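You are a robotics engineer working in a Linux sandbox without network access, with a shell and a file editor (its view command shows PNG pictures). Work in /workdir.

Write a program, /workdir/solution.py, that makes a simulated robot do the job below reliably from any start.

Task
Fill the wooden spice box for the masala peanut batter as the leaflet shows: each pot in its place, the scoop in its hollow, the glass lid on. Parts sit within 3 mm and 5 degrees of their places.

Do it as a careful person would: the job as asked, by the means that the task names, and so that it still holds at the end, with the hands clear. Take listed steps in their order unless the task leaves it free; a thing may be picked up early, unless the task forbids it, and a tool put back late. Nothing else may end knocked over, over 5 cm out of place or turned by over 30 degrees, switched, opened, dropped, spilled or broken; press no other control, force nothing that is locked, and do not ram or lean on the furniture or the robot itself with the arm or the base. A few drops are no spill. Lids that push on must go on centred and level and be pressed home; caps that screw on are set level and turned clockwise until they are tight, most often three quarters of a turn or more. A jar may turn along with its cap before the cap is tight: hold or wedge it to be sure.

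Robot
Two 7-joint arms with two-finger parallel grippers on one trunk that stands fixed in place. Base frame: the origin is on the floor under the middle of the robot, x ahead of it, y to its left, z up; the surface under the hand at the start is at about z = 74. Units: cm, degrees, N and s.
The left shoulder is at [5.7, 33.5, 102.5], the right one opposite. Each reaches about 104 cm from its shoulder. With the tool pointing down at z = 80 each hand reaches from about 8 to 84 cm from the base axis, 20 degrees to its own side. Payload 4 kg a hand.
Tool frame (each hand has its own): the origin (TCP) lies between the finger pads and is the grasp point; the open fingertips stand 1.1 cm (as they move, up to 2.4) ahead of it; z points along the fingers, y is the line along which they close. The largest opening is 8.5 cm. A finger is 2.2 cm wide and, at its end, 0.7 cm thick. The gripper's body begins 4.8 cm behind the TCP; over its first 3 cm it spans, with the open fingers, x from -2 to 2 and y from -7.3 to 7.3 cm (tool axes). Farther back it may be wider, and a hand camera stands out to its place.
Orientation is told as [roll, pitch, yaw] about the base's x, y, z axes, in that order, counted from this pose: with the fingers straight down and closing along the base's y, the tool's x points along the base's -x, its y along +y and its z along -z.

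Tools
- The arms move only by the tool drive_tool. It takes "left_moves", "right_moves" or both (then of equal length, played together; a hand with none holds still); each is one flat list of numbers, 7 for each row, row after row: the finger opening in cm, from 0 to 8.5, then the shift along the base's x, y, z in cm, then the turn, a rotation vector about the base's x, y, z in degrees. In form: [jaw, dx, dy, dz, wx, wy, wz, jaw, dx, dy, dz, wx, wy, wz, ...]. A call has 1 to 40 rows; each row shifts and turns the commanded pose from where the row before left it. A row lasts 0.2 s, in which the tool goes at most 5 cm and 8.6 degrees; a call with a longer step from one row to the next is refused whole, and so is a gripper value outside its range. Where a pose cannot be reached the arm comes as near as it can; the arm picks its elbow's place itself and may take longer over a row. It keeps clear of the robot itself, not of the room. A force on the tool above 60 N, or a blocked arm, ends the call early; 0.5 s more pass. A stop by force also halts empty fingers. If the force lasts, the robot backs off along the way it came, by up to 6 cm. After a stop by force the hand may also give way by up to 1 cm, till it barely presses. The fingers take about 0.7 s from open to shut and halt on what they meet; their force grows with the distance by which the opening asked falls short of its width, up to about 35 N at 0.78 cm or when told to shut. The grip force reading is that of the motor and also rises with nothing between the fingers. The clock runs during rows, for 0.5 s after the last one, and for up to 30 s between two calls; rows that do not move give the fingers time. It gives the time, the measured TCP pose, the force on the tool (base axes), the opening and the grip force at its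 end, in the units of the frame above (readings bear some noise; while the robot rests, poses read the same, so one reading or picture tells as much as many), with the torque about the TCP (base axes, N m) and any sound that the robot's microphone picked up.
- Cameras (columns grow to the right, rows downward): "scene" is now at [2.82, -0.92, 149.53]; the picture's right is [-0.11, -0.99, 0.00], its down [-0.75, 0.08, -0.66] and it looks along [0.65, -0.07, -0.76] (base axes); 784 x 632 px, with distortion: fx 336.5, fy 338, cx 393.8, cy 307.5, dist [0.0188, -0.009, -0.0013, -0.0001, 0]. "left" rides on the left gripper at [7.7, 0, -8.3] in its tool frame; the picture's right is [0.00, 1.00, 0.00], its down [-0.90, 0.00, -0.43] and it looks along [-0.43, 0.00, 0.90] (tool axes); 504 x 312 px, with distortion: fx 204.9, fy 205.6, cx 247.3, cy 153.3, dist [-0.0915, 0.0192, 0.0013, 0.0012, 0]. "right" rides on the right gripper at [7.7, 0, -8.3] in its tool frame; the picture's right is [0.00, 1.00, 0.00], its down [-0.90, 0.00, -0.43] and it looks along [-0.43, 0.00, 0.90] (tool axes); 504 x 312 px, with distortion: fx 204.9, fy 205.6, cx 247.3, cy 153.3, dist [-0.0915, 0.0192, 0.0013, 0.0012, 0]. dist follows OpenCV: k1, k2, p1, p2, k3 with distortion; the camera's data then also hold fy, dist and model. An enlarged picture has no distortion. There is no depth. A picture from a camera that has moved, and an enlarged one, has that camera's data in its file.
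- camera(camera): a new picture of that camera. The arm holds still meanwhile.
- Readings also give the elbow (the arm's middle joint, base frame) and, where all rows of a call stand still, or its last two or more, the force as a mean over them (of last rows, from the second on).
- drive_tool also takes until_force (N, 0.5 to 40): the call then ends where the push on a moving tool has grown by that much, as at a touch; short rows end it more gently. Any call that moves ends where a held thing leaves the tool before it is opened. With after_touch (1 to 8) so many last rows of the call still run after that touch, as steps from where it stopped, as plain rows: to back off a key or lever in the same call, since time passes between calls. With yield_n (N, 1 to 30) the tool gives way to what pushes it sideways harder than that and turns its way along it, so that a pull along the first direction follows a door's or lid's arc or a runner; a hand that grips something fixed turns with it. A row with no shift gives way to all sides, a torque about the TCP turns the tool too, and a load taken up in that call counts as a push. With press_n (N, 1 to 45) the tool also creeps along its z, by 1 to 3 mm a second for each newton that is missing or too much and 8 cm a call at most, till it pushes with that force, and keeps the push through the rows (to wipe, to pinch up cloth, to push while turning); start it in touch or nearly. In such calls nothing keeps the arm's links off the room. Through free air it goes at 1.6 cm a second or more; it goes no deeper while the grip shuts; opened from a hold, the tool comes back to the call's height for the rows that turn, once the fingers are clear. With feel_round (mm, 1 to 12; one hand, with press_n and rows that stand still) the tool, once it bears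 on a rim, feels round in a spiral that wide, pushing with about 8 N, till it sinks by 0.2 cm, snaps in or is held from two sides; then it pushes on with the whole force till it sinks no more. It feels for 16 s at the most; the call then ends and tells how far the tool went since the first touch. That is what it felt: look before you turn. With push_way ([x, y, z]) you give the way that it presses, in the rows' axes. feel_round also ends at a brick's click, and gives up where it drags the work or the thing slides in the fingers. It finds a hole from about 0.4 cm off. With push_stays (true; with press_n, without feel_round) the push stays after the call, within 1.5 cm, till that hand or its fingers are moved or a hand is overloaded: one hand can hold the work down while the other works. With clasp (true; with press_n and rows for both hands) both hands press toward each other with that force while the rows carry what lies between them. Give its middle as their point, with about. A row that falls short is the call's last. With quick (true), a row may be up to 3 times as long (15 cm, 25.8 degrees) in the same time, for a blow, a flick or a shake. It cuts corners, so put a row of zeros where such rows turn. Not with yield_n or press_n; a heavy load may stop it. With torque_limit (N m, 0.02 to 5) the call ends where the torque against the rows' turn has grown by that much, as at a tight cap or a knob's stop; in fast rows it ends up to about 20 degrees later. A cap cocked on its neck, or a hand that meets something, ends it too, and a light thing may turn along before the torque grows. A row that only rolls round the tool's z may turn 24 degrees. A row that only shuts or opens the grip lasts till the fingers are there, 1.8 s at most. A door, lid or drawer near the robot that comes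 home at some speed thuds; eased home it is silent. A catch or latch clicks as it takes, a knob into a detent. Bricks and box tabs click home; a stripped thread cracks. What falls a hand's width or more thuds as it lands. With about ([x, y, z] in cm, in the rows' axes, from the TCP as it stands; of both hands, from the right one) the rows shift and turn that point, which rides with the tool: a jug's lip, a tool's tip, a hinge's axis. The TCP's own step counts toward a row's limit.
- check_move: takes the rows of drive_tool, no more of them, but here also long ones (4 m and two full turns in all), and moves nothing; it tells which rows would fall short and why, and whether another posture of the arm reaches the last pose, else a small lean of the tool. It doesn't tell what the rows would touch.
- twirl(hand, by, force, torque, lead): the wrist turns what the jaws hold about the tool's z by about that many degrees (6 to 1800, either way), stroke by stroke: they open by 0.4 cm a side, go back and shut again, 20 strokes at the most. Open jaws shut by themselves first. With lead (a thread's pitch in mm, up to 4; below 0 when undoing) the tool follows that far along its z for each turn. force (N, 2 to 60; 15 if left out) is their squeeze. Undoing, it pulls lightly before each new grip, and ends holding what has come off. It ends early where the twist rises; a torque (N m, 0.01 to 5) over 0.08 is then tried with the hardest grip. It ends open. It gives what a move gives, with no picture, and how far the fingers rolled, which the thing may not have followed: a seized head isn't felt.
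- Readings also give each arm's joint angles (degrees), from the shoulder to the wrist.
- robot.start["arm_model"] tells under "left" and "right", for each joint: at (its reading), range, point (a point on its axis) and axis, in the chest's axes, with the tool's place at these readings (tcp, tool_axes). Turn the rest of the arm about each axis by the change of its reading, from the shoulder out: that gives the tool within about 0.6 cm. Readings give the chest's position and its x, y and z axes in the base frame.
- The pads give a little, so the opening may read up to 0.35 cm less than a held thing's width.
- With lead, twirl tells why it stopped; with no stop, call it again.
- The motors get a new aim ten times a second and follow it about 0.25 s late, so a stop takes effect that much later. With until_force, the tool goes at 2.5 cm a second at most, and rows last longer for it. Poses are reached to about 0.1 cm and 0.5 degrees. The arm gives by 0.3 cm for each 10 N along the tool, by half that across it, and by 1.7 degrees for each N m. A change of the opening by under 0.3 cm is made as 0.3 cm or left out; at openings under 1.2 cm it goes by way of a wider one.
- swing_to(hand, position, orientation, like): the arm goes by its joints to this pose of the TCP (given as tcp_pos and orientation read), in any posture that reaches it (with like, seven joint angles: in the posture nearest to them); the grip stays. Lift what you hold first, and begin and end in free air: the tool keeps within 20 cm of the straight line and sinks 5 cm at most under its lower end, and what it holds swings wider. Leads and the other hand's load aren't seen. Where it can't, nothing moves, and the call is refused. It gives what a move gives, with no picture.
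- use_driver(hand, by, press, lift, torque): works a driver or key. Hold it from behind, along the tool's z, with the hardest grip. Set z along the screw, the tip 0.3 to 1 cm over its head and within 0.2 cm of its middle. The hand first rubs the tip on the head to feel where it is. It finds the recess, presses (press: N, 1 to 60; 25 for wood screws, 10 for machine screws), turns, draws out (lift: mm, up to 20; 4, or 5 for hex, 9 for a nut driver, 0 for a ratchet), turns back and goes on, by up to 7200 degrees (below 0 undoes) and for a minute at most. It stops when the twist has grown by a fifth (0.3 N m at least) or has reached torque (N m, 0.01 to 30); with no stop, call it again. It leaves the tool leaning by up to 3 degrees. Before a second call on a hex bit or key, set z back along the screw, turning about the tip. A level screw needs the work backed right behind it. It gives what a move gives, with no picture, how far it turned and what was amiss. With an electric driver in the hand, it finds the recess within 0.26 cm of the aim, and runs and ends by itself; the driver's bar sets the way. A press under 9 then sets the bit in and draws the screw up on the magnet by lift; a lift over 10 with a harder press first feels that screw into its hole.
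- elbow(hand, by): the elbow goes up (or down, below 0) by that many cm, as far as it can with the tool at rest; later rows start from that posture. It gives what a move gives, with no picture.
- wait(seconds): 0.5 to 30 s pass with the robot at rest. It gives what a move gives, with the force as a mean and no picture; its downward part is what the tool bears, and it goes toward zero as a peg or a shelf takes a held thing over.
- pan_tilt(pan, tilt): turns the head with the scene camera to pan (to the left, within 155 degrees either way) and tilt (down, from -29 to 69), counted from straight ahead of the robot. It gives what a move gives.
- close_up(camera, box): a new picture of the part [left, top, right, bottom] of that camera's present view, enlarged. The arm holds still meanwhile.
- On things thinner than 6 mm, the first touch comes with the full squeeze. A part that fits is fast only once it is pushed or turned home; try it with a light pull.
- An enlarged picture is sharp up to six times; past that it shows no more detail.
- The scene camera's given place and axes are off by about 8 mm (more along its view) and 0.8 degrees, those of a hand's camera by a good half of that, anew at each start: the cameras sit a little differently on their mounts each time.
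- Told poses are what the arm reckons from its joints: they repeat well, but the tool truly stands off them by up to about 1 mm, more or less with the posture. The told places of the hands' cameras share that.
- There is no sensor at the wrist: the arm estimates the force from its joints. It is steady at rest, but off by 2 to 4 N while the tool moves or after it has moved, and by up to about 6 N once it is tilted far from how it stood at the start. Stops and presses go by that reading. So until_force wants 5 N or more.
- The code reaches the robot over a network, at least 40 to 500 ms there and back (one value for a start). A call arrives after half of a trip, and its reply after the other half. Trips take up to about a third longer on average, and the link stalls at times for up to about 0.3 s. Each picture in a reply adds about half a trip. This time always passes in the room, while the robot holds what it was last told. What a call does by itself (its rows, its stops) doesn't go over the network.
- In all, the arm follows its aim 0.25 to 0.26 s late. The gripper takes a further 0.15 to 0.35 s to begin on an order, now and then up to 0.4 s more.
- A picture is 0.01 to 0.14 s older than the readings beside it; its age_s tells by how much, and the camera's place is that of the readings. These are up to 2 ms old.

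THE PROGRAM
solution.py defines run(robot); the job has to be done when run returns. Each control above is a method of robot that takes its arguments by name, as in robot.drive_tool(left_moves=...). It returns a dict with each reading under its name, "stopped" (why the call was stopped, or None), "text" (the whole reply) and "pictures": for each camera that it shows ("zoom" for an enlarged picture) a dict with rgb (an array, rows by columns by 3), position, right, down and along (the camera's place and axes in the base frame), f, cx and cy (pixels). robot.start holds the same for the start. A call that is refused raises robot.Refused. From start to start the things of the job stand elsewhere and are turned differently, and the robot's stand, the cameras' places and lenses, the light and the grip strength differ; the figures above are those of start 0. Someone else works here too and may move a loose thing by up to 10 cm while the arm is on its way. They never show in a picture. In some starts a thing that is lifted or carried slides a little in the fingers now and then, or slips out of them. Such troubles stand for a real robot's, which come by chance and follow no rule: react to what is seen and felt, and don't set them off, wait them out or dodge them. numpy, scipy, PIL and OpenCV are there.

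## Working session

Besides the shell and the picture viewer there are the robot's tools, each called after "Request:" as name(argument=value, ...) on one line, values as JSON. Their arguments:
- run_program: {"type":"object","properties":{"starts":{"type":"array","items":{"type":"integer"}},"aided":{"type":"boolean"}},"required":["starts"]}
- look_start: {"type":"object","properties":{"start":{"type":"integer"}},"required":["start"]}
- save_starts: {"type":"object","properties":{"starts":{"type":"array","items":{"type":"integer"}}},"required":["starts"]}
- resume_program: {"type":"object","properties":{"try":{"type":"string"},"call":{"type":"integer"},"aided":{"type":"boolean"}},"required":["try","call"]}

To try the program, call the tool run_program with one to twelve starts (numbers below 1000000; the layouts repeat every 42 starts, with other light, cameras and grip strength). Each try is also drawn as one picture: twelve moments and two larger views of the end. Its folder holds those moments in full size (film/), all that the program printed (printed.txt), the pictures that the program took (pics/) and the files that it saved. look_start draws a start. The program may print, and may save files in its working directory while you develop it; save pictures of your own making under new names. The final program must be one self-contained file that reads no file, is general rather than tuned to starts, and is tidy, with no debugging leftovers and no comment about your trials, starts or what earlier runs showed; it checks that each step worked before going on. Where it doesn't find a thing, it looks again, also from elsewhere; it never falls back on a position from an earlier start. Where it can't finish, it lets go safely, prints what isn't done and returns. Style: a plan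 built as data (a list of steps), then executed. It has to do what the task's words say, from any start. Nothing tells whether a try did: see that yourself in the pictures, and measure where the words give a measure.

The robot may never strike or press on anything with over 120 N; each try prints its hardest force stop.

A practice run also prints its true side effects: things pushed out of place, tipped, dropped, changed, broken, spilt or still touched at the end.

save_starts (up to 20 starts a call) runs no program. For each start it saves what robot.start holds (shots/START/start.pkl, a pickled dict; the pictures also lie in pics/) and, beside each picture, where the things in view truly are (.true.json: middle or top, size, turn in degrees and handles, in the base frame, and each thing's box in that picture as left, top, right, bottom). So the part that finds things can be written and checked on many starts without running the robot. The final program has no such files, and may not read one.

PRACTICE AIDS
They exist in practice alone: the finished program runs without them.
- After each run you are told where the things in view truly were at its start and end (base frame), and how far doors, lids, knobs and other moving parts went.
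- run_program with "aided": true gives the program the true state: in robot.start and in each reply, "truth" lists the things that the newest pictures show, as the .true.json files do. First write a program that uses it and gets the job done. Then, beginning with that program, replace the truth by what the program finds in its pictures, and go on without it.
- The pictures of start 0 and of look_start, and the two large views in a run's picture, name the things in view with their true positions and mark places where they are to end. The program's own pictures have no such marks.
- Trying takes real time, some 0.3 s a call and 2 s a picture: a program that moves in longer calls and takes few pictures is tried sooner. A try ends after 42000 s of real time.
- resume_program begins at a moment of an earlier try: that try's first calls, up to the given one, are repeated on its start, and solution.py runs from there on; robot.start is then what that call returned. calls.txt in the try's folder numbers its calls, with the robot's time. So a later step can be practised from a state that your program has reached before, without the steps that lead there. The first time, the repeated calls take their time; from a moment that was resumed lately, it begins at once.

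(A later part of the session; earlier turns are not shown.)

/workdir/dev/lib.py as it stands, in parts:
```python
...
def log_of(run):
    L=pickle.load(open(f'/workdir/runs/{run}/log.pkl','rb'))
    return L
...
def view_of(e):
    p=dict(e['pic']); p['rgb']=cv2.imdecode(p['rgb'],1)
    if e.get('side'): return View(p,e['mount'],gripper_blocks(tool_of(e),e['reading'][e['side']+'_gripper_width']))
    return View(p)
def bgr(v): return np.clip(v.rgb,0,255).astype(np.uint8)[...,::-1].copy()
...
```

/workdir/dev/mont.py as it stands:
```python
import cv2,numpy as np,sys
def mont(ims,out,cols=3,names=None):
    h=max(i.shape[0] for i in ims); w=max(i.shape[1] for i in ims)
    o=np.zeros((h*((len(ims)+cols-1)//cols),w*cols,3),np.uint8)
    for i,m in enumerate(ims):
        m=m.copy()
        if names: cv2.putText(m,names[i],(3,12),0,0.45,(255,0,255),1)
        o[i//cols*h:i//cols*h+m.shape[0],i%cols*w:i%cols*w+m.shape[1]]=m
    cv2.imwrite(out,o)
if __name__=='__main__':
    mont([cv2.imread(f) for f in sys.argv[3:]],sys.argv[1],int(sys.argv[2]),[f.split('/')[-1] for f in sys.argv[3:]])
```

```bash
cd /workdir; for s in 0 1 3 4 9 10; do echo "--- $s"; grep -E "^(==|held|placed|touch|box|cal|MOVED|no grasp)" runs/007_start$s/printed.txt | cut -c1-200; done | head -330
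```

```text
--- 0
cal left [72.22, -8.91, 73.98, 0.29, 0.0] [72.3, -8.9, 74.0, 0.0, 0.0] [ 0.06 -0.22  0.75] [-0.19 -0.22 -0.12] 0.99 302
cal right [72.22, -8.85, 73.99, 0.36, 0.0] [72.3, -8.9, 74.0, 0.0, 0.0] [ 0.17 -0.35 -0.6 ] [-0.33  0.17 -0.18] 1.0 307
== red left 0.47 [91. 35. -0.] [ 0. 35. -0.] 7.2 True [0.43, 0.31, 0.44, 0.0, 0.09, 0.0]
held [74.8, -2.07, 81.45, 0.37, 0.34] [74.8, -2.1, 83.9] 0.0 0 [81.4, 86.5]
box [72.25, -8.96, 74.04, 0.38, 0.03] 0.98 43 [72.3, -8.9, 74.0, 0.0, 0.0]
touch False [ 0.05  0.01 -0.04]
placed [80.8, -2.11, 74.64, 0.38, 0.0] [80.9, -2.2, 77.1] 0.0 0 [74.6, 79.6]
== white right 1.15 [78. 30.  0.] [ 0. 30. -0.] 6.6 True [0.96, 0.8, 0.95, 0.09, 0.0, 0.07]
held [74.87, -8.97, 81.44, -0.1, 0.36] [74.9, -9.0, 83.9] 0.0 0 [81.4, 86.4]
box [72.19, -8.92, 74.03, 0.5, 0.02] 0.94 33 [72.3, -8.9, 74.0, 0.0, 0.0]
touch False [ 0.05  0.   -0.02]
placed [80.79, -8.84, 74.63, 0.5, 0.0] [80.9, -8.9, 77.1] 0.0 0 [74.6, 79.6]
== green right 0.14 [108.  20.   0.] [ 0. 20. -0.] 7.2 True [0.0, 0.03, 0.0, 0.0, 0.13, 0.0]
held [74.86, -15.66, 81.4, -89.27, 0.61] [74.9, -15.7, 83.9] -89.0 0 [81.4, 86.4]
box [72.21, -8.9, 74.1, 0.45, 0.03] 0.95 39 [72.3, -8.9, 74.0, 0.0, 0.0]
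touch True [ 0.05 -0.01  0.3 ]
placed [80.86, -15.63, 74.7, 0.45, 0.0] [80.9, -15.6, 77.1] -90.0 0 [74.6, 79.6]
== blue left 0.06 [31. 25.  0.] [ 0. 25. -0.] 7.2 True [0.0, 0.0, 0.0, 0.0, 0.0, 0.0]
held [67.96, -2.11, 81.44, 0.6, 0.2] [68.0, -2.2, 84.0] 1.0 0 [81.4, 86.5]
box [72.27, -8.92, 74.05, 0.25, 0.03] 0.87 45 [72.3, -8.9, 74.0, 0.0, 0.0]
touch True [0.11 0.04 2.16]
placed [74.04, -2.11, 74.65, 0.25, 0.0] [74.0, -2.1, 77.1] 0.0 0 [74.6, 79.6]
== yellow right 0.02 [15. 15.  0.] [ 0. 15. -0.] 7.2 True [0.0, 0.0, 0.0, 0.0, 0.0, 0.0]
held [68.09, -8.88, 81.43, 179.83, 0.22] [68.1, -8.9, 83.9] 180.0 0 [81.4, 86.4]
box [72.23, -8.95, 74.04, 0.26, 0.02] 0.81 26 [72.3, -8.9, 74.0, 0.0, 0.0]
touch False [ 0.08  0.02 -0.03]
placed [74.03, -8.94, 74.64, 0.26, 0.0] [74.1, -9.0, 77.1] -180.0 0 [74.6, 79.6]
== black left 0.63 [41. 40. -0.] [ 0. 40. -0.] 6.6 True [0.11, 0.37, 0.13, 0.0, 0.38, 0.29]
held [68.07, -15.8, 81.43, -89.59, 0.64] [68.1, -15.8, 83.3] -90.0 2 [80.7, 85.9]
box [72.2, -8.94, 74.03, 0.36, 0.04] 0.61 19 [72.3, -8.9, 74.0, 0.0, 0.0]
touch True [0.   0.01 0.65]
placed [74.05, -15.73, 74.63, 0.36, 0.0] [74.2, -15.8, 77.1] -90.0 0 [74.6, 79.6]
== pink left 0.01 [ 6. 20. -0.] [ 0. 20. -0.] 7.2 True [0.0, 0.0, 0.0, 0.0, 0.0, 0.0]
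held [61.1, -2.27, 81.42, 90.13, 0.35] [61.1, -2.3, 83.9] 90.0 0 [81.4, 86.4]
box [72.31, -8.93, 74.02, 0.24, 0.02] 0.9 46 [72.3, -8.9, 74.0, 0.0, 0.0]
touch False [ 0.07 -0.01 -0.01]
placed [67.28, -2.15, 74.62, 0.24, 0.0] [67.3, -2.2, 77.1] 90.0 0 [74.6, 79.6]
== purple right 0.05 [44. 20.  0.] [90. 20.  0.] 7.2 True [0.0, 0.0, 0.0, 0.0, 0.0, 0.0]
held [67.39, -15.05, 81.41, 0.27, 0.21] [67.4, -15.0, 83.9] 1.0 0 [81.4, 86.4]
box [72.26, -8.83, 73.97, 0.18, 0.04] 0.72 26 [72.3, -8.9, 74.0, 0.0, 0.0]
touch True [ 0.03 -0.05  0.03]
placed [67.26, -8.84, 74.57, 0.18, 0.0] [67.3, -8.9, 77.1] 0.0 0 [74.6, 79.6]
== orange left 0.31 [-92.  30.   0.] [ 0. 30.  0.] 7.2 True [0.0, 0.06, 0.0, 0.0, 0.16, 0.01]
held [61.25, -15.68, 81.41, 0.35, 0.41] [61.1, -15.7, 83.9] 1.0 1 [81.3, 86.4]
box [72.21, -8.93, 74.06, 0.27, 0.02] 0.74 29 [72.3, -8.9, 74.0, 0.0, 0.0]
touch True [ 0.1   0.02 -0.02]
placed [67.25, -15.75, 74.66, 0.27, 0.0] [67.2, -15.7, 77.1] 0.0 0 [74.6, 79.6]
== scoop left 0.01 [-80.  20.  -0.] [-90.  20.  -0.] 3.4 True [0.0, 0.0, 0.0, 0.0, 0.0, 0.0]
held [62.5, -3.05, 81.94, -90.03, 0.22] [62.5, -3.0, 82.8] -90.0 0 [82.0, 83.6]
box [72.19, -8.87, 74.05, 0.52, 0.03] 0.77 27 [72.3, -8.9, 74.0, 0.0, 0.0]
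touch False [ 0.07 -0.04 -0.1 ]
placed [62.59, -8.96, 76.65, -89.48, 0.0] [62.6, -9.0, 77.4] -90.0 0 [76.6, 78.2]
== lid right 0.1 [60. 20.  0.] [-29.  20.   0.] 5.5 True [0.0, 0.0, 0.0, 0.0, 0.0, 0.0]
held [67.02, -5.96, 81.37, 0.56, 0.39] [67.0, -6.0, 84.6] -89.0 1 [81.2, 88.0]
box [72.2, -8.86, 74.05, 0.6, 0.0] 0.16 3 [72.3, -8.9, 74.0, 0.0, 0.0]
touch False [ 0.06 -0.01 -0.03]
placed [72.19, -8.87, 76.05, 0.52, 0.0] [72.2, -8.9, 79.2] -90.0 0 [76.0, 82.5]
--- 1
cal left [72.89, -5.2, 73.94, 0.89, 0.0] [72.9, -5.2, 74.0, 0.0, 0.0] [-0.08 -0.21 -0.33] [-0.39 -0.21 -0.15] 0.99 299
cal right [72.77, -5.2, 73.96, -0.08, 0.0] [72.9, -5.2, 74.0, 0.0, 0.0] [-0.06  0.19  1.05] [ 0.42 -0.43  0.2 ] 1.0 302
== red right 0.38 [-4. 40. -0.] [-0. 40. -0.] 7.2 True [0.19, 0.09, 0.18, 0.14, 0.0, 0.17]
held [75.29, 1.57, 81.45, -90.24, 0.08] [75.3, 1.6, 83.9] -90.0 0 [81.4, 86.4]
box [72.74, -5.2, 73.97, -0.05, 0.05] 0.97 35 [72.9, -5.2, 74.0, 0.0, 0.0]
touch False [0.08 0.03 0.03]
placed [81.34, 1.59, 74.57, -0.05, 0.0] [81.4, 1.7, 77.1] -90.0 0 [74.6, 79.6]
== white left 1.48 [-1. 30.  0.] [-0. 30. -0.] 6.1 True [0.16, 0.55, 0.19, 0.0, 0.93, 0.78]
held [75.3, -5.19, 81.42, 179.4, 0.2] [75.3, -5.3, 83.9] 179.0 0 [81.4, 86.5]
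box [72.88, -5.29, 73.97, 0.93, 0.04] 0.98 40 [72.9, -5.2, 74.0, 0.0, 0.0]
touch True [0.1  0.08 2.29]
placed [81.48, -5.15, 74.57, 0.93, 0.0] [81.5, -5.1, 77.1] -179.0 0 [74.6, 79.6]
== green right 0.31 [-71.  25.   0.] [ 1. 25.  0.] 7.2 True [0.34, 0.44, 0.33, 0.0, 0.0, 0.0]
held [75.64, -12.15, 81.38, 91.18, 0.27] [75.6, -12.1, 83.9] 91.0 0 [81.4, 86.4]
box [72.76, -5.14, 73.97, -0.14, 0.04] 0.79 33 [72.9, -5.2, 74.0, 0.0, 0.0]
touch False [ 0.09  0.02 -0.02]
placed [81.34, -11.96, 74.57, -0.14, 0.0] [81.5, -11.9, 77.1] 90.0 0 [74.6, 79.6]
== blue left 0.06 [-1. 20. -0.] [-0. 20. -0.] 7.2 True [0.0, 0.23, 0.0, 0.0, 0.04, 0.0]
held [68.58, 1.74, 81.38, -90.66, 0.39] [68.5, 1.6, 83.9] -91.0 0 [81.4, 86.5]
box [72.95, -5.2, 73.93, 0.82, 0.05] 0.94 48 [72.9, -5.2, 74.0, 0.0, 0.0]
touch True [0.09 0.06 2.24]
placed [74.65, 1.63, 74.53, 0.82, 0.0] [74.7, 1.6, 77.1] -89.0 0 [74.6, 79.6]
== yellow right 0.12 [-105.   20.    0.] [ 1. 20. -0.] 7.2 True [0.0, 0.05, 0.0, 0.0, 0.0, 0.0]
held [68.96, -5.18, 81.34, -88.93, 0.21] [69.0, -5.2, 83.9] -89.0 0 [81.3, 86.4]
box [72.74, -5.23, 73.96, -0.17, 0.03] 0.76 25 [72.9, -5.2, 74.0, 0.0, 0.0]
touch True [0.05 0.03 0.02]
placed [74.54, -5.23, 74.56, -0.17, 0.0] [74.7, -5.2, 77.1] -90.0 0 [74.6, 79.6]
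== black right 0.06 [51. 20.  0.] [-0. 20.  0.] 7.2 True [0.0, 0.0, 0.0, 0.0, 0.0, 0.0]
held [68.58, -12.08, 81.36, 179.8, 0.3] [68.6, -12.0, 83.9] 180.0 0 [81.3, 86.4]
box [72.78, -5.19, 73.92, -0.12, 0.03] 0.67 28 [72.9, -5.2, 74.0, 0.0, 0.0]
touch True [0.12 0.01 0.05]
placed [74.57, -11.99, 74.52, -0.12, 0.0] [74.7, -11.9, 77.1] 180.0 0 [74.6, 79.6]
== pink right 0.1 [-15.  10.  -0.] [-0. 10.  0.] 7.2 True [0.0, 0.0, 0.0, 0.0, 0.22, 0.0]
held [61.75, 1.64, 81.4, -0.17, 0.2] [61.8, 1.7, 83.9] 0.0 0 [81.4, 86.4]
box [72.7, -5.24, 73.98, -0.08, 0.02] 0.86 43 [72.9, -5.2, 74.0, 0.0, 0.0]
touch False [ 0.09 -0.   -0.  ]
placed [67.71, 1.56, 74.58, -0.08, 0.0] [67.8, 1.6, 77.1] 0.0 0 [74.6, 79.6]
== purple left 0.01 [ 5. 20. -0.] [-0. 20. -0.] 7.2 True [0.0, 0.0, 0.0, 0.0, 0.0, 0.0]
held [61.62, -5.15, 81.38, -89.63, 0.21] [61.6, -5.3, 83.8] -90.0 0 [81.3, 86.4]
box [72.89, -5.11, 73.91, 0.9, 0.01] 0.9 27 [72.9, -5.2, 74.0, 0.0, 0.0]
touch True [-0.04  0.06  0.08]
placed [67.89, -5.18, 74.51, 0.9, 0.0] [67.9, -5.3, 77.1] -90.0 0 [74.6, 79.6]
== orange left 0.25 [-92.  25.   0.] [ 1. 25.  0.] 7.2 True [0.29, 0.1, 0.27, 0.0, 0.15, 0.0]
held [61.97, -12.17, 81.33, 0.66, 0.09] [61.8, -12.1, 83.8] 1.0 0 [81.3, 86.3]
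box [72.79, -5.13, 73.88, 0.84, 0.02] 0.77 27 [72.9, -5.2, 74.0, 0.0, 0.0]
touch False [0.18 0.05 0.1 ]
placed [67.89, -12.0, 74.48, 0.84, 0.0] [67.9, -12.0, 77.1] 1.0 0 [74.6, 79.6]
== scoop left 0.32 [85. 10.  0.] [-89.  10.  -0.] 3.4 True [0.23, 0.29, 0.22, 0.0, 0.01, 0.0]
MOVED/TOUCH [51.2, 20.5, 74.0, 85.0, 0.0] [51.2, 20.5, 74.0, 85.0, 0.0] True
== scoop left 0.32 [85. 10.  0.] [-89.  10.  -0.] 3.4 True [0.23, 0.29, 0.22, 0.0, 0.01, 0.0]
held [63.22, 0.79, 81.72, -89.23, 0.56] [62.9, 0.7, 82.5] -90.0 1 [81.7, 83.4]
box [72.88, -5.26, 73.82, 0.67, 0.02] 0.75 18 [72.9, -5.2, 74.0, 0.0, 0.0]
touch True [0.03 0.03 0.2 ]
placed [63.28, -5.37, 76.42, -89.33, 0.0] [63.0, -5.5, 77.4] -91.0 0 [76.6, 78.2]
== lid right 0.11 [-32.  20.   0.] [61. 20.  0.] 5.5 True [0.0, 0.0, 0.0, 0.0, 0.0, 0.0]
held [69.92, -10.63, 81.4, -179.67, 0.19] [69.9, -10.6, 84.6] 90.0 0 [81.3, 87.9]
box [72.88, -5.26, 73.82, 0.67, 0.0] 0.0 0 [72.9, -5.2, 74.0, 0.0, 0.0]
touch True [0.04 0.02 0.18]
placed [72.88, -5.26, 75.82, 0.67, 0.0] [72.9, -5.2, 79.2] 90.0 0 [76.0, 82.5]
--- 3
cal left [71.18, -14.15, 73.97, -1.01, 0.0] [71.0, -14.3, 74.0, -1.0, 0.0] [ 0.55 -0.17 -0.26] [-0.11  0.19 -0.28] 1.0 298
cal right [71.17, -14.31, 74.01, -1.01, 0.0] [71.0, -14.3, 74.0, -1.0, 0.0] [ 0.15 -0.24  0.21] [-0.32 -0.34 -0.01] 1.0 311
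== red right 0.06 [-29.  25.   0.] [-1. 25. -0.] 7.2 True [0.0, 0.03, 0.0, 0.0, 0.0, 0.0]
held [73.92, -7.61, 81.37, 89.13, 0.27] [73.9, -7.6, 83.9] 89.0 0 [81.4, 86.4]
box [71.17, -14.39, 74.04, -0.94, 0.02] 0.9 53 [71.0, -14.3, 74.0, -1.0, 0.0]
touch True [-0.07  0.05  2.17]
placed [79.88, -7.73, 74.64, -0.94, 0.0] [79.8, -7.6, 77.1] 88.0 0 [74.6, 79.6]
== white right 0.69 [-4. 30.  0.] [-1. 30.  0.] 7.2 True [0.66, 0.5, 0.64, 0.32, 0.0, 0.34]
held [73.81, -14.4, 81.4, 179.3, 0.53] [73.8, -14.4, 83.9] 179.0 0 [81.3, 86.4]
box [71.12, -14.39, 74.04, -0.96, 0.07] 1.0 40 [71.0, -14.3, 74.0, -1.0, 0.0]
touch False [-0.02  0.03 -0.03]
placed [79.72, -14.53, 74.64, -0.96, 0.0] [79.7, -14.5, 77.1] 178.0 0 [74.6, 79.6]
== green right 0.07 [-63.  20.  -0.] [-1. 20. -0.] 6.6 True [0.0, 0.0, 0.0, 0.0, 0.0, 0.0]
held [73.65, -21.19, 81.41, 89.2, 0.28] [73.6, -21.2, 83.9] 89.0 0 [81.4, 86.4]
box [71.11, -14.37, 74.08, -0.94, 0.04] 0.98 45 [71.0, -14.3, 74.0, -1.0, 0.0]
touch True [-0.01  0.04  2.19]
placed [79.59, -21.31, 74.68, -0.94, 0.0] [79.5, -21.3, 77.1] 89.0 0 [74.6, 79.6]
== blue left 0.13 [33. 30. -0.] [-1. 30.  0.] 7.2 True [0.0, 0.0, 0.0, 0.0, 0.0, 0.0]
held [66.96, -7.45, 81.41, 179.25, 0.51] [67.1, -7.5, 84.0] 179.0 1 [81.4, 86.5]
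box [71.19, -14.19, 73.99, -0.98, 0.05] 0.84 42 [71.0, -14.3, 74.0, -1.0, 0.0]
touch True [-0.01  0.01  3.13]
placed [73.1, -7.42, 74.59, -0.98, 0.0] [72.6, -7.5, 78.6] 179.0 12 [75.6, 81.6]
== yellow right 0.05 [-3. 10.  0.] [-1. 10.  0.] 7.2 True [0.0, 0.09, 0.0, 0.0, 0.0, 0.0]
held [66.94, -14.1, 81.37, -91.6, 0.0] [67.0, -14.1, 83.9] -91.0 0 [81.4, 86.4]
box [71.15, -14.34, 74.01, -1.05, 0.03] 0.97 32 [71.0, -14.3, 74.0, -1.0, 0.0]
touch True [-0.07  0.01 -0.01]
placed [72.95, -14.37, 74.61, -1.05, 0.0] [72.9, -14.4, 77.1] -91.0 0 [74.6, 79.6]
== black left 2.1 [27. 40. -0.] [-1. 40. -0.] 7.2 True [0.83, 0.85, 0.82, 0.16, 0.92, 0.83]
held [66.85, -21.05, 81.45, -91.33, 0.15] [66.8, -21.1, 83.9] -91.0 0 [81.4, 86.4]
box [71.13, -14.16, 74.04, -0.89, 0.04] 1.0 20 [71.0, -14.3, 74.0, -1.0, 0.0]
touch True [-0.02 -0.01  2.17]
placed [72.82, -20.99, 74.64, -0.89, 0.0] [72.7, -21.1, 77.1] -91.0 0 [74.6, 79.6]
== pink left 0.05 [-47.  20.  -0.] [-1. 20. -0.] 7.2 True [0.0, 0.0, 0.0, 0.0, 0.0, 0.0]
held [60.27, -7.25, 81.37, -90.93, 0.22] [60.2, -7.2, 83.8] -91.0 0 [81.3, 86.3]
box [71.25, -14.13, 74.0, -0.92, 0.02] 0.94 47 [71.0, -14.3, 74.0, -1.0, 0.0]
touch True [ 0.01 -0.05  2.37]
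placed [66.36, -7.25, 74.6, -0.92, 0.0] [66.2, -7.4, 77.1] -91.0 0 [74.6, 79.6]
== purple right 0.01 [ 7. 15.  0.] [-1. 15.  0.] 7.2 True [0.0, 0.0, 0.0, 0.0, 0.0, 0.0]
held [60.22, -13.99, 81.32, 89.0, 0.2] [60.2, -13.9, 83.8] 89.0 0 [81.3, 86.3]
box [71.16, -14.36, 73.97, -0.92, 0.0] 0.9 27 [71.0, -14.3, 74.0, -1.0, 0.0]
touch True [-0.07  0.04  2.29]
placed [66.16, -14.28, 74.57, -0.92, 0.0] [65.6, -14.2, 78.7] 89.0 14 [75.7, 81.7]
== orange left 0.57 [-91.  45.   0.] [-91.  45.   0.] 7.2 True [0.1, 0.18, 0.09, 0.0, 0.28, 0.23]
held [66.32, -15.28, 81.96, -90.71, 0.78] [66.3, -15.2, 84.5] -90.0 1 [82.0, 87.0]
box [71.17, -14.13, 73.95, -0.78, 0.01] 0.73 8 [71.0, -14.3, 74.0, -1.0, 0.0]
touch True [-0.12 -0.07  1.17]
placed [66.05, -21.08, 74.57, -0.92, 0.0] [65.9, -20.9, 78.1] -91.0 50 [74.6, 81.5]
== scoop right 0.0 [88. 20.  0.] [89. 20.  0.] 3.4 True [0.0, 0.0, 0.0, 0.0, 0.0, 0.0]
held [61.55, -20.28, 81.92, -91.63, 0.14] [61.5, -20.3, 82.8] -92.0 0 [81.9, 83.6]
box [71.17, -14.26, 73.91, -0.95, 0.02] 0.62 13 [71.0, -14.3, 74.0, -1.0, 0.0]
touch True [0.06 0.03 0.7 ]
placed [61.57, -14.1, 76.51, -90.95, 0.0] [61.5, -14.2, 77.4] -91.0 0 [76.6, 78.2]
== lid right 0.1 [-30.  20.   0.] [59. 20. -0.] 5.5 True [0.0, 0.0, 0.0, 0.0, 0.0, 0.0]
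held [67.95, -19.5, 81.3, 178.9, 0.49] [67.8, -19.3, 84.6] 84.0 9 [79.1, 90.0]
box [71.09, -14.57, 73.91, -1.21, 0.0] 0.4 6 [71.0, -14.3, 74.0, -1.0, 0.0]
touch True [ 0.01 -0.03  1.79]
placed [71.17, -14.26, 75.91, -0.95, 0.0] [71.0, -14.4, 80.9] 86.0 2 [77.2, 84.6]
--- 4
cal left [73.05, -6.31, 73.93, 0.91, 0.0] [73.2, -6.3, 74.0, 1.0, 0.0] [-0.19  0.22 -0.22] [ 0.52 -0.21 -0.16] 0.99 295
cal right [73.1, -6.11, 73.98, 0.47, 0.0] [73.2, -6.3, 74.0, 1.0, 0.0] [ 0.3  -0.53 -0.26] [ 0.2  -0.27  0.32] 1.0 308
== red left 0.21 [30. 35.  0.] [ 0. 35.  0.] 7.2 True [0.02, 0.0, 0.01, 0.0, 0.0, 0.0]
held [75.7, 0.78, 81.42, 90.58, 0.43] [75.7, 0.7, 83.9] 91.0 0 [81.4, 86.4]
box [73.1, -6.37, 74.03, 0.96, 0.02] 1.0 46 [73.2, -6.3, 74.0, 1.0, 0.0]
touch True [ 0.05  0.09 -0.01]
placed [81.58, 0.57, 74.63, 0.96, 0.0] [81.7, 0.6, 77.1] 91.0 0 [74.6, 79.6]
== white right 0.47 [32. 35.  0.] [ 1. 35.  0.] 7.2 True [0.33, 0.19, 0.32, 0.32, 0.0, 0.32]
held [75.82, -6.3, 81.46, 90.73, 0.34] [75.8, -6.3, 83.9] 91.0 0 [81.4, 86.4]
box [73.08, -6.09, 74.0, 0.56, 0.02] 0.95 35 [73.2, -6.3, 74.0, 1.0, 0.0]
touch True [ 0.06 -0.04  0.  ]
placed [81.68, -6.0, 74.6, 0.56, 0.0] [81.7, -6.1, 77.1] 91.0 0 [74.6, 79.6]
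== green right 0.25 [91. 25.  0.] [ 1. 25. -0.] 7.2 True [0.21, 0.32, 0.22, 0.0, 0.0, 0.0]
held [75.77, -12.88, 81.46, -179.4, 0.7] [75.8, -12.9, 84.0] -179.0 1 [81.4, 86.5]
box [73.13, -6.07, 74.04, 0.55, 0.02] 0.95 37 [73.2, -6.2, 74.0, 1.0, 0.0]
touch False [ 0.03 -0.06 -0.04]
placed [81.79, -12.79, 74.64, 0.55, 0.0] [81.9, -12.9, 77.1] -179.0 0 [74.6, 79.6]
== blue left 0.08 [44. 25.  0.] [ 1. 25. -0.] 7.2 True [0.0, 0.0, 0.0, 0.0, 0.0, 0.0]
held [68.91, 0.59, 81.38, -179.13, 0.34] [68.9, 0.7, 83.9] -179.0 0 [81.4, 86.4]
box [73.1, -6.34, 73.98, 0.98, 0.04] 0.92 44 [73.2, -6.2, 74.0, 1.0, 0.0]
touch True [ 0.06 -0.    0.01]
placed [74.78, 0.49, 74.58, 0.98, 0.0] [74.9, 0.6, 77.1] -179.0 0 [74.6, 79.6]
== yellow right 0.01 [ 7. 20. -0.] [ 1. 20. -0.] 7.2 True [0.0, 0.0, 0.0, 0.0, 0.0, 0.0]
held [68.87, -6.4, 81.43, -88.83, 0.21] [68.9, -6.4, 84.0] -89.0 0 [81.5, 86.5]
box [73.07, -6.09, 74.02, 0.54, 0.01] 0.77 23 [73.2, -6.2, 74.0, 1.0, 0.0]
touch False [ 0.03 -0.05 -0.03]
placed [74.87, -6.08, 74.62, 0.54, 0.0] [74.9, -6.1, 77.1] -89.0 0 [74.6, 79.6]
== black right 0.01 [-3. 15.  0.] [ 1. 15. -0.] 7.2 True [0.0, 0.0, 0.0, 0.0, 0.0, 0.0]
held [68.9, -12.94, 81.3, 0.77, 0.1] [68.9, -13.0, 83.8] 0.0 0 [81.3, 86.4]
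box [73.1, -6.07, 74.01, 0.48, 0.03] 0.91 31 [73.2, -6.2, 74.0, 1.0, 0.0]
touch False [ 0.06 -0.02 -0.04]
placed [74.96, -12.86, 74.61, 0.48, 0.0] [75.0, -13.0, 77.1] 0.0 0 [74.6, 79.6]
== pink right 0.1 [-15.  10.  -0.] [ 0. 10.  0.] 7.2 True [0.0, 0.14, 0.0, 0.0, 0.14, 0.0]
MOVED/TOUCH [59.2, -35.0, 74.8, -15.0, 0.0] [58.5, -44.2, 74.8, -15.0, 0.0] False
== pink right 0.08 [75. 20.  0.] [90. 20. -0.] 6.6 True [0.1, 0.19, 0.11, 0.0, 0.15, 0.0]
held [68.11, -5.3, 81.38, 0.16, 0.48] [68.1, -5.3, 83.9] 0.0 1 [81.3, 86.4]
box [73.06, -6.14, 74.0, 0.42, 0.02] 0.79 27 [73.2, -6.2, 74.0, 1.0, 0.0]
touch True [ 0.04 -0.03  0.02]
placed [68.01, 0.62, 74.6, 0.42, 0.0] [68.0, 0.6, 77.1] 1.0 0 [74.6, 79.6]
== purple left 0.01 [-6. 20.  0.] [ 0. 20.  0.] 7.2 True [0.0, 0.0, 0.0, 0.0, 0.0, 0.0]
held [61.94, -6.16, 81.31, -179.9, 0.4] [61.9, -6.2, 83.8] 180.0 0 [81.3, 86.3]
box [73.11, -6.28, 73.94, 0.77, 0.01] 0.87 26 [73.2, -6.2, 74.0, 1.0, 0.0]
touch True [0.03 0.03 0.06]
placed [68.11, -6.35, 74.54, 0.77, 0.0] [68.1, -6.3, 77.1] -179.0 0 [74.6, 79.6]
== orange left 0.31 [-92.  25.   0.] [ 1. 25.  0.] 7.2 True [0.27, 0.08, 0.26, 0.0, 0.32, 0.14]
held [62.17, -13.3, 81.39, 1.06, 0.22] [62.1, -13.3, 83.9] 1.0 0 [81.4, 86.4]
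box [73.04, -6.27, 73.99, 0.91, 0.02] 0.61 27 [73.2, -6.2, 74.0, 1.0, 0.0]
touch False [ 0.09  0.02 -0.  ]
placed [68.15, -13.15, 74.59, 0.91, 0.0] [68.2, -13.1, 77.1] 1.0 0 [74.6, 79.6]
== scoop left 0.16 [47. 15.  0.] [-89.  15.  -0.] 3.4 True [0.0, 0.0, 0.0, 0.0, 0.0, 0.0]
held [63.31, -0.52, 81.97, -88.77, 0.32] [63.4, -0.5, 82.8] -89.0 0 [82.0, 83.6]
box [73.03, -6.38, 73.85, 0.97, 0.04] 0.64 21 [73.2, -6.2, 74.0, 1.0, 0.0]
touch True [ 0.09 -0.02  0.11]
placed [63.43, -6.54, 76.45, -89.03, 0.0] [63.5, -6.6, 77.4] -89.0 0 [76.6, 78.2]
== lid right 0.1 [-30.  20.   0.] [61. 20.  0.] 5.5 True [0.0, 0.0, 0.0, 0.0, 0.0, 0.0]
held [70.03, -11.71, 81.36, -179.63, 0.48] [70.0, -11.7, 84.6] 90.0 0 [81.2, 87.9]
box [72.95, -6.38, 73.85, 0.91, 0.0] 0.05 1 [73.2, -6.2, 74.0, 1.0, 0.0]
touch True [0.07 0.06 0.17]
placed [73.03, -6.38, 75.85, 0.97, 0.0] [73.1, -6.3, 79.2] 91.0 0 [76.0, 82.5]
--- 9
cal left [71.72, -17.52, 73.95, -0.13, 0.0] [71.7, -17.5, 74.0, 0.0, 0.0] [-0.28  0.11 -0.7 ] [-0.24 -0.16  0.14] 1.0 299
cal right [71.77, -17.55, 73.99, -0.74, 0.0] [71.7, -17.5, 74.0, 0.0, 0.0] [-0.24  0.36  0.88] [ 0.19 -0.07  0.12] 0.95 287
== red right 0.25 [103.  25.   0.] [-1. 25. -0.] 7.2 True [0.14, 0.27, 0.13, 0.0, 0.0, 0.0]
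held [74.47, -10.76, 81.47, -0.72, 0.27] [74.5, -10.8, 83.8] -1.0 1 [81.2, 86.3]
box [71.69, -17.47, 74.06, -0.77, 0.06] 1.0 56 [71.7, -17.5, 74.0, 0.0, 0.0]
touch True [-0.04  0.08  2.77]
placed [80.38, -10.79, 74.66, -0.77, 0.0] [80.3, -10.7, 77.1] 0.0 0 [74.6, 79.6]
== white right 0.02 [-13.  20.  -0.] [-1. 20. -0.] 7.2 True [0.0, 0.0, 0.0, 0.0, 0.0, 0.0]
held [74.25, -17.54, 81.43, -0.6, 0.3] [74.2, -17.6, 83.9] -1.0 0 [81.4, 86.4]
box [71.76, -17.51, 74.06, -0.69, 0.08] 0.96 47 [71.7, -17.5, 74.0, 0.0, 0.0]
touch True [-0.03  0.06  2.17]
placed [80.36, -17.61, 74.66, -0.69, 0.0] [80.3, -17.4, 77.1] 0.0 0 [74.6, 79.6]
== green right 0.21 [-83.  15.   0.] [-1. 15.  0.] 7.2 True [0.12, 0.23, 0.11, 0.0, 0.25, 0.04]
held [74.23, -24.38, 81.43, -90.52, 0.31] [74.2, -24.4, 83.5] -91.0 2 [80.9, 86.1]
box [71.87, -17.51, 74.07, -0.77, 0.06] 0.9 43 [71.7, -17.5, 74.0, 0.0, 0.0]
touch True [0.07 0.08 2.71]
placed [80.38, -24.43, 74.67, -0.77, 0.0] [80.0, -24.3, 78.6] -90.0 12 [75.6, 81.5]
== blue left 0.24 [22. 30. -0.] [-1. 30. -0.] 7.2 True [0.0, 0.0, 0.0, 0.0, 0.35, 0.2]
held [67.77, -10.77, 81.33, -0.9, 0.36] [67.8, -10.7, 83.9] -1.0 1 [81.3, 86.4]
box [71.71, -17.52, 73.97, -0.13, 0.05] 0.93 40 [71.7, -17.5, 74.0, 0.0, 0.0]
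touch False [ 0.03 -0.03  0.02]
placed [73.52, -10.73, 74.57, -0.13, 0.0] [73.6, -10.7, 77.1] 0.0 0 [74.6, 79.6]
== yellow right 0.08 [-26.  10.   0.] [-0. 10.  0.] 7.2 True [0.0, 0.08, 0.0, 0.0, 0.0, 0.0]
held [67.52, -17.52, 81.42, 89.77, 0.41] [67.5, -17.5, 83.9] 90.0 0 [81.4, 86.4]
box [71.79, -17.62, 74.01, -0.8, 0.02] 0.87 27 [71.7, -17.5, 74.0, 0.0, 0.0]
touch True [-0.02  0.05  2.28]
placed [73.59, -17.64, 74.61, -0.8, 0.0] [73.5, -17.4, 77.1] 90.0 0 [74.6, 79.6]
== black right 0.06 [ 7. 20. -0.] [-1. 20. -0.] 7.2 True [0.19, 0.0, 0.18, 0.06, 0.0, 0.11]
held [67.56, -24.41, 81.43, 89.23, 0.22] [67.6, -24.4, 83.9] 89.0 0 [81.4, 86.4]
box [71.86, -17.56, 74.02, -0.9, 0.05] 0.81 29 [71.7, -17.5, 74.0, 0.0, 0.0]
touch True [ 0.05 -0.02  2.34]
placed [73.55, -24.39, 74.62, -0.9, 0.0] [73.5, -24.2, 77.1] 90.0 0 [74.6, 79.6]
== pink right 0.1 [-65.  20.   0.] [-1. 20. -0.] 7.2 True [0.07, 0.0, 0.09, 0.01, 0.0, 0.15]
held [60.88, -10.65, 81.38, -90.8, 0.3] [60.8, -10.7, 83.9] -91.0 0 [81.4, 86.4]
box [71.7, -17.71, 74.01, -0.89, 0.03] 0.96 45 [71.7, -17.5, 74.0, 0.0, 0.0]
touch True [-0.02  0.08  2.26]
placed [66.81, -10.83, 74.61, -0.89, 0.0] [66.7, -10.6, 77.1] -90.0 0 [74.6, 79.6]
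== purple right 0.07 [107.  10.   0.] [89. 10.  0.] 7.2 True [0.04, 0.1, 0.04, 0.0, 0.0, 0.0]
held [66.66, -23.48, 81.27, 179.57, 0.2] [66.6, -23.5, 83.8] 179.0 0 [81.3, 86.3]
box [71.86, -17.54, 73.86, -0.92, 0.04] 0.76 25 [71.7, -17.5, 74.0, 0.0, 0.0]
touch True [-0.06  0.04  2.36]
placed [66.86, -17.46, 74.46, -0.92, 0.0] [66.8, -17.5, 77.1] 180.0 0 [74.6, 79.6]
== orange right 0.34 [81. 35.  0.] [89. 35.  0.] 7.2 True [0.23, 0.1, 0.22, 0.23, 0.17, 0.27]
held [66.58, -30.32, 81.38, -90.98, 0.26] [66.6, -30.3, 83.9] -91.0 0 [81.4, 86.4]
box [71.87, -17.53, 73.82, -1.05, 0.03] 0.83 25 [71.7, -17.5, 74.0, 0.0, 0.0]
touch True [ 0.   -0.05  0.16]
placed [66.75, -24.24, 74.42, -1.05, 0.0] [66.7, -24.3, 77.1] -91.0 0 [74.6, 79.6]
== scoop right 0.01 [83. 20.  0.] [89. 20. -0.] 3.4 True [0.0, 0.0, 0.0, 0.0, 0.0, 0.0]
held [62.13, -23.38, 81.85, -91.5, 0.1] [62.2, -23.3, 82.7] -91.0 0 [81.8, 83.5]
box [71.83, -17.72, 73.84, -0.69, 0.02] 0.52 11 [71.7, -17.5, 74.0, 0.0, 0.0]
touch True [0.01 0.04 0.18]
placed [62.27, -17.36, 76.42, -91.05, 0.0] [62.3, -17.3, 77.4] -91.0 0 [76.6, 78.2]
== lid right 0.1 [-60.  20.   0.] [29. 20.  0.] 5.5 True [0.0, 0.0, 0.0, 0.0, 0.0, 0.0]
held [66.62, -20.56, 81.39, 178.83, 0.22] [66.6, -20.5, 84.0] 90.0 0 [80.7, 87.3]
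box [71.76, -17.53, 73.82, -0.87, 0.0] 0.21 3 [71.7, -17.5, 74.0, 0.0, 0.0]
touch True [-0.04 -0.02  0.85]
placed [71.87, -17.53, 75.82, -1.05, 0.0] [71.8, -17.5, 79.2] 90.0 0 [76.0, 82.5]
--- 10
cal left [73.05, -9.63, 73.96, 0.88, 0.0] [73.1, -9.7, 74.0, 1.0, 0.0] [-0.22 -0.14 -0.41] [ 0.01 -0.26  0.37] 0.97 295
cal right [73.12, -9.66, 73.98, 1.0, 0.0] [73.1, -9.7, 74.0, 1.0, 0.0] [-0.05 -0.06  0.54] [0.21 0.19 0.37] 1.0 302
== red left 0.81 [102.  35.  -0.] [ 1. 35. -0.] 7.2 True [0.53, 0.62, 0.54, 0.0, 0.3, 0.17]
```

```bash
cd /workdir; cat > dev/v1.py <<'E'
from lib import *
L=log_of(sys.argv[1])
tags=sys.argv[2].split(',')
ims=[];names=[]
for i,e in enumerate(L):
    if e['tag'] in tags and (len(sys.argv)<6 or e['cam'] in sys.argv[5].split(',')):
        v=view_of(e); ims.append(bgr(v)); names.append(f"{i} {e['tag']} {e.get('name','')} {e['cam']}")
print(len(ims),[i.shape for i in ims][:3])
mont(ims[:int(sys.argv[4])],'/workdir/pics/a.png',int(sys.argv[3]),names)
E
cd dev; python v1.py 007_start0 scenez 2 4
```

```text
3 [(636, 784, 3), (636, 784, 3), (636, 784, 3)]
```

View /workdir/pics/a.png

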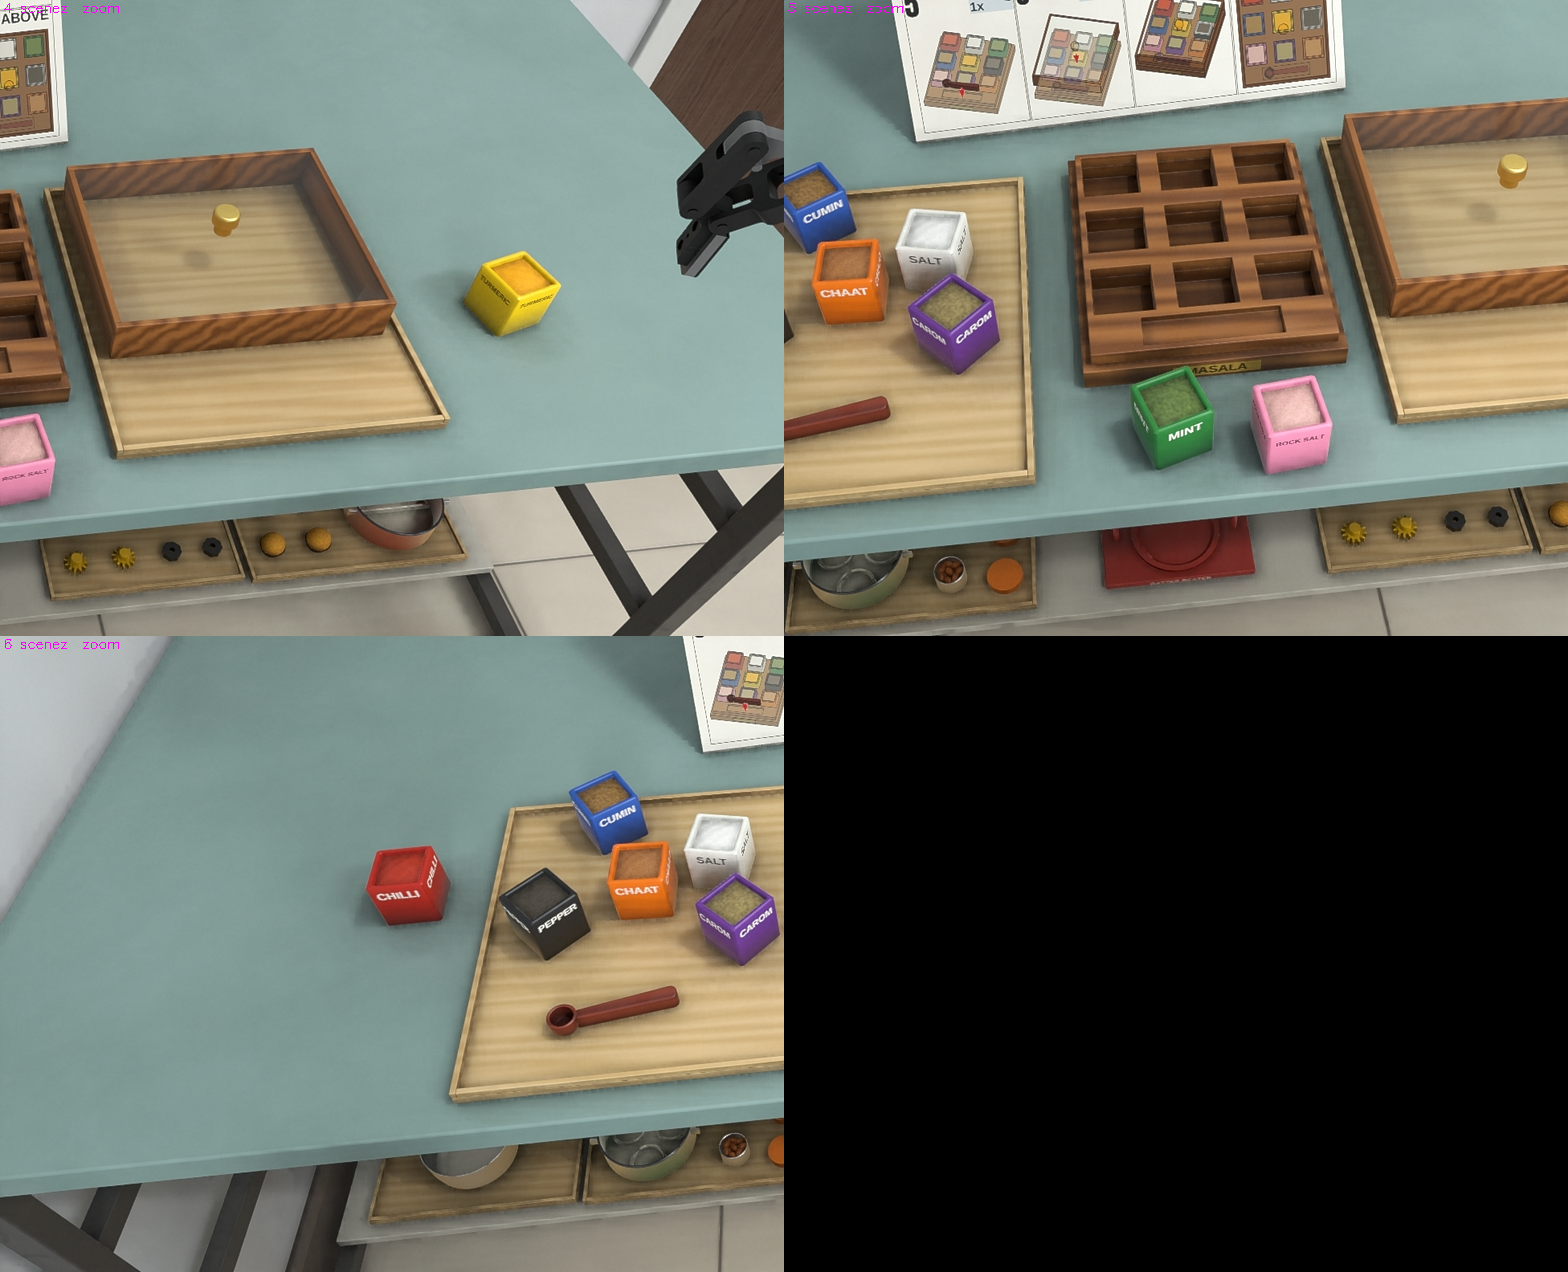

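```bash
cd /workdir/dev; cat > v2.py <<'E'
from lib import *
L=log_of(sys.argv[1])
nm=sys.argv[2].split(',')
ims=[];names=[]
for i,e in enumerate(L):
    if e.get('name') in nm:
        v=view_of(e); ims.append(cv2.resize(bgr(v),(504,312),interpolation=cv2.INTER_AREA)); names.append(f"{i} {e['tag']} {e.get('name','')} {e['cam']}")
mont(ims,'/workdir/pics/a.png',int(sys.argv[3]),names)
E
python v2.py 007_start0 white,black 4
```

```text
(no output)
```

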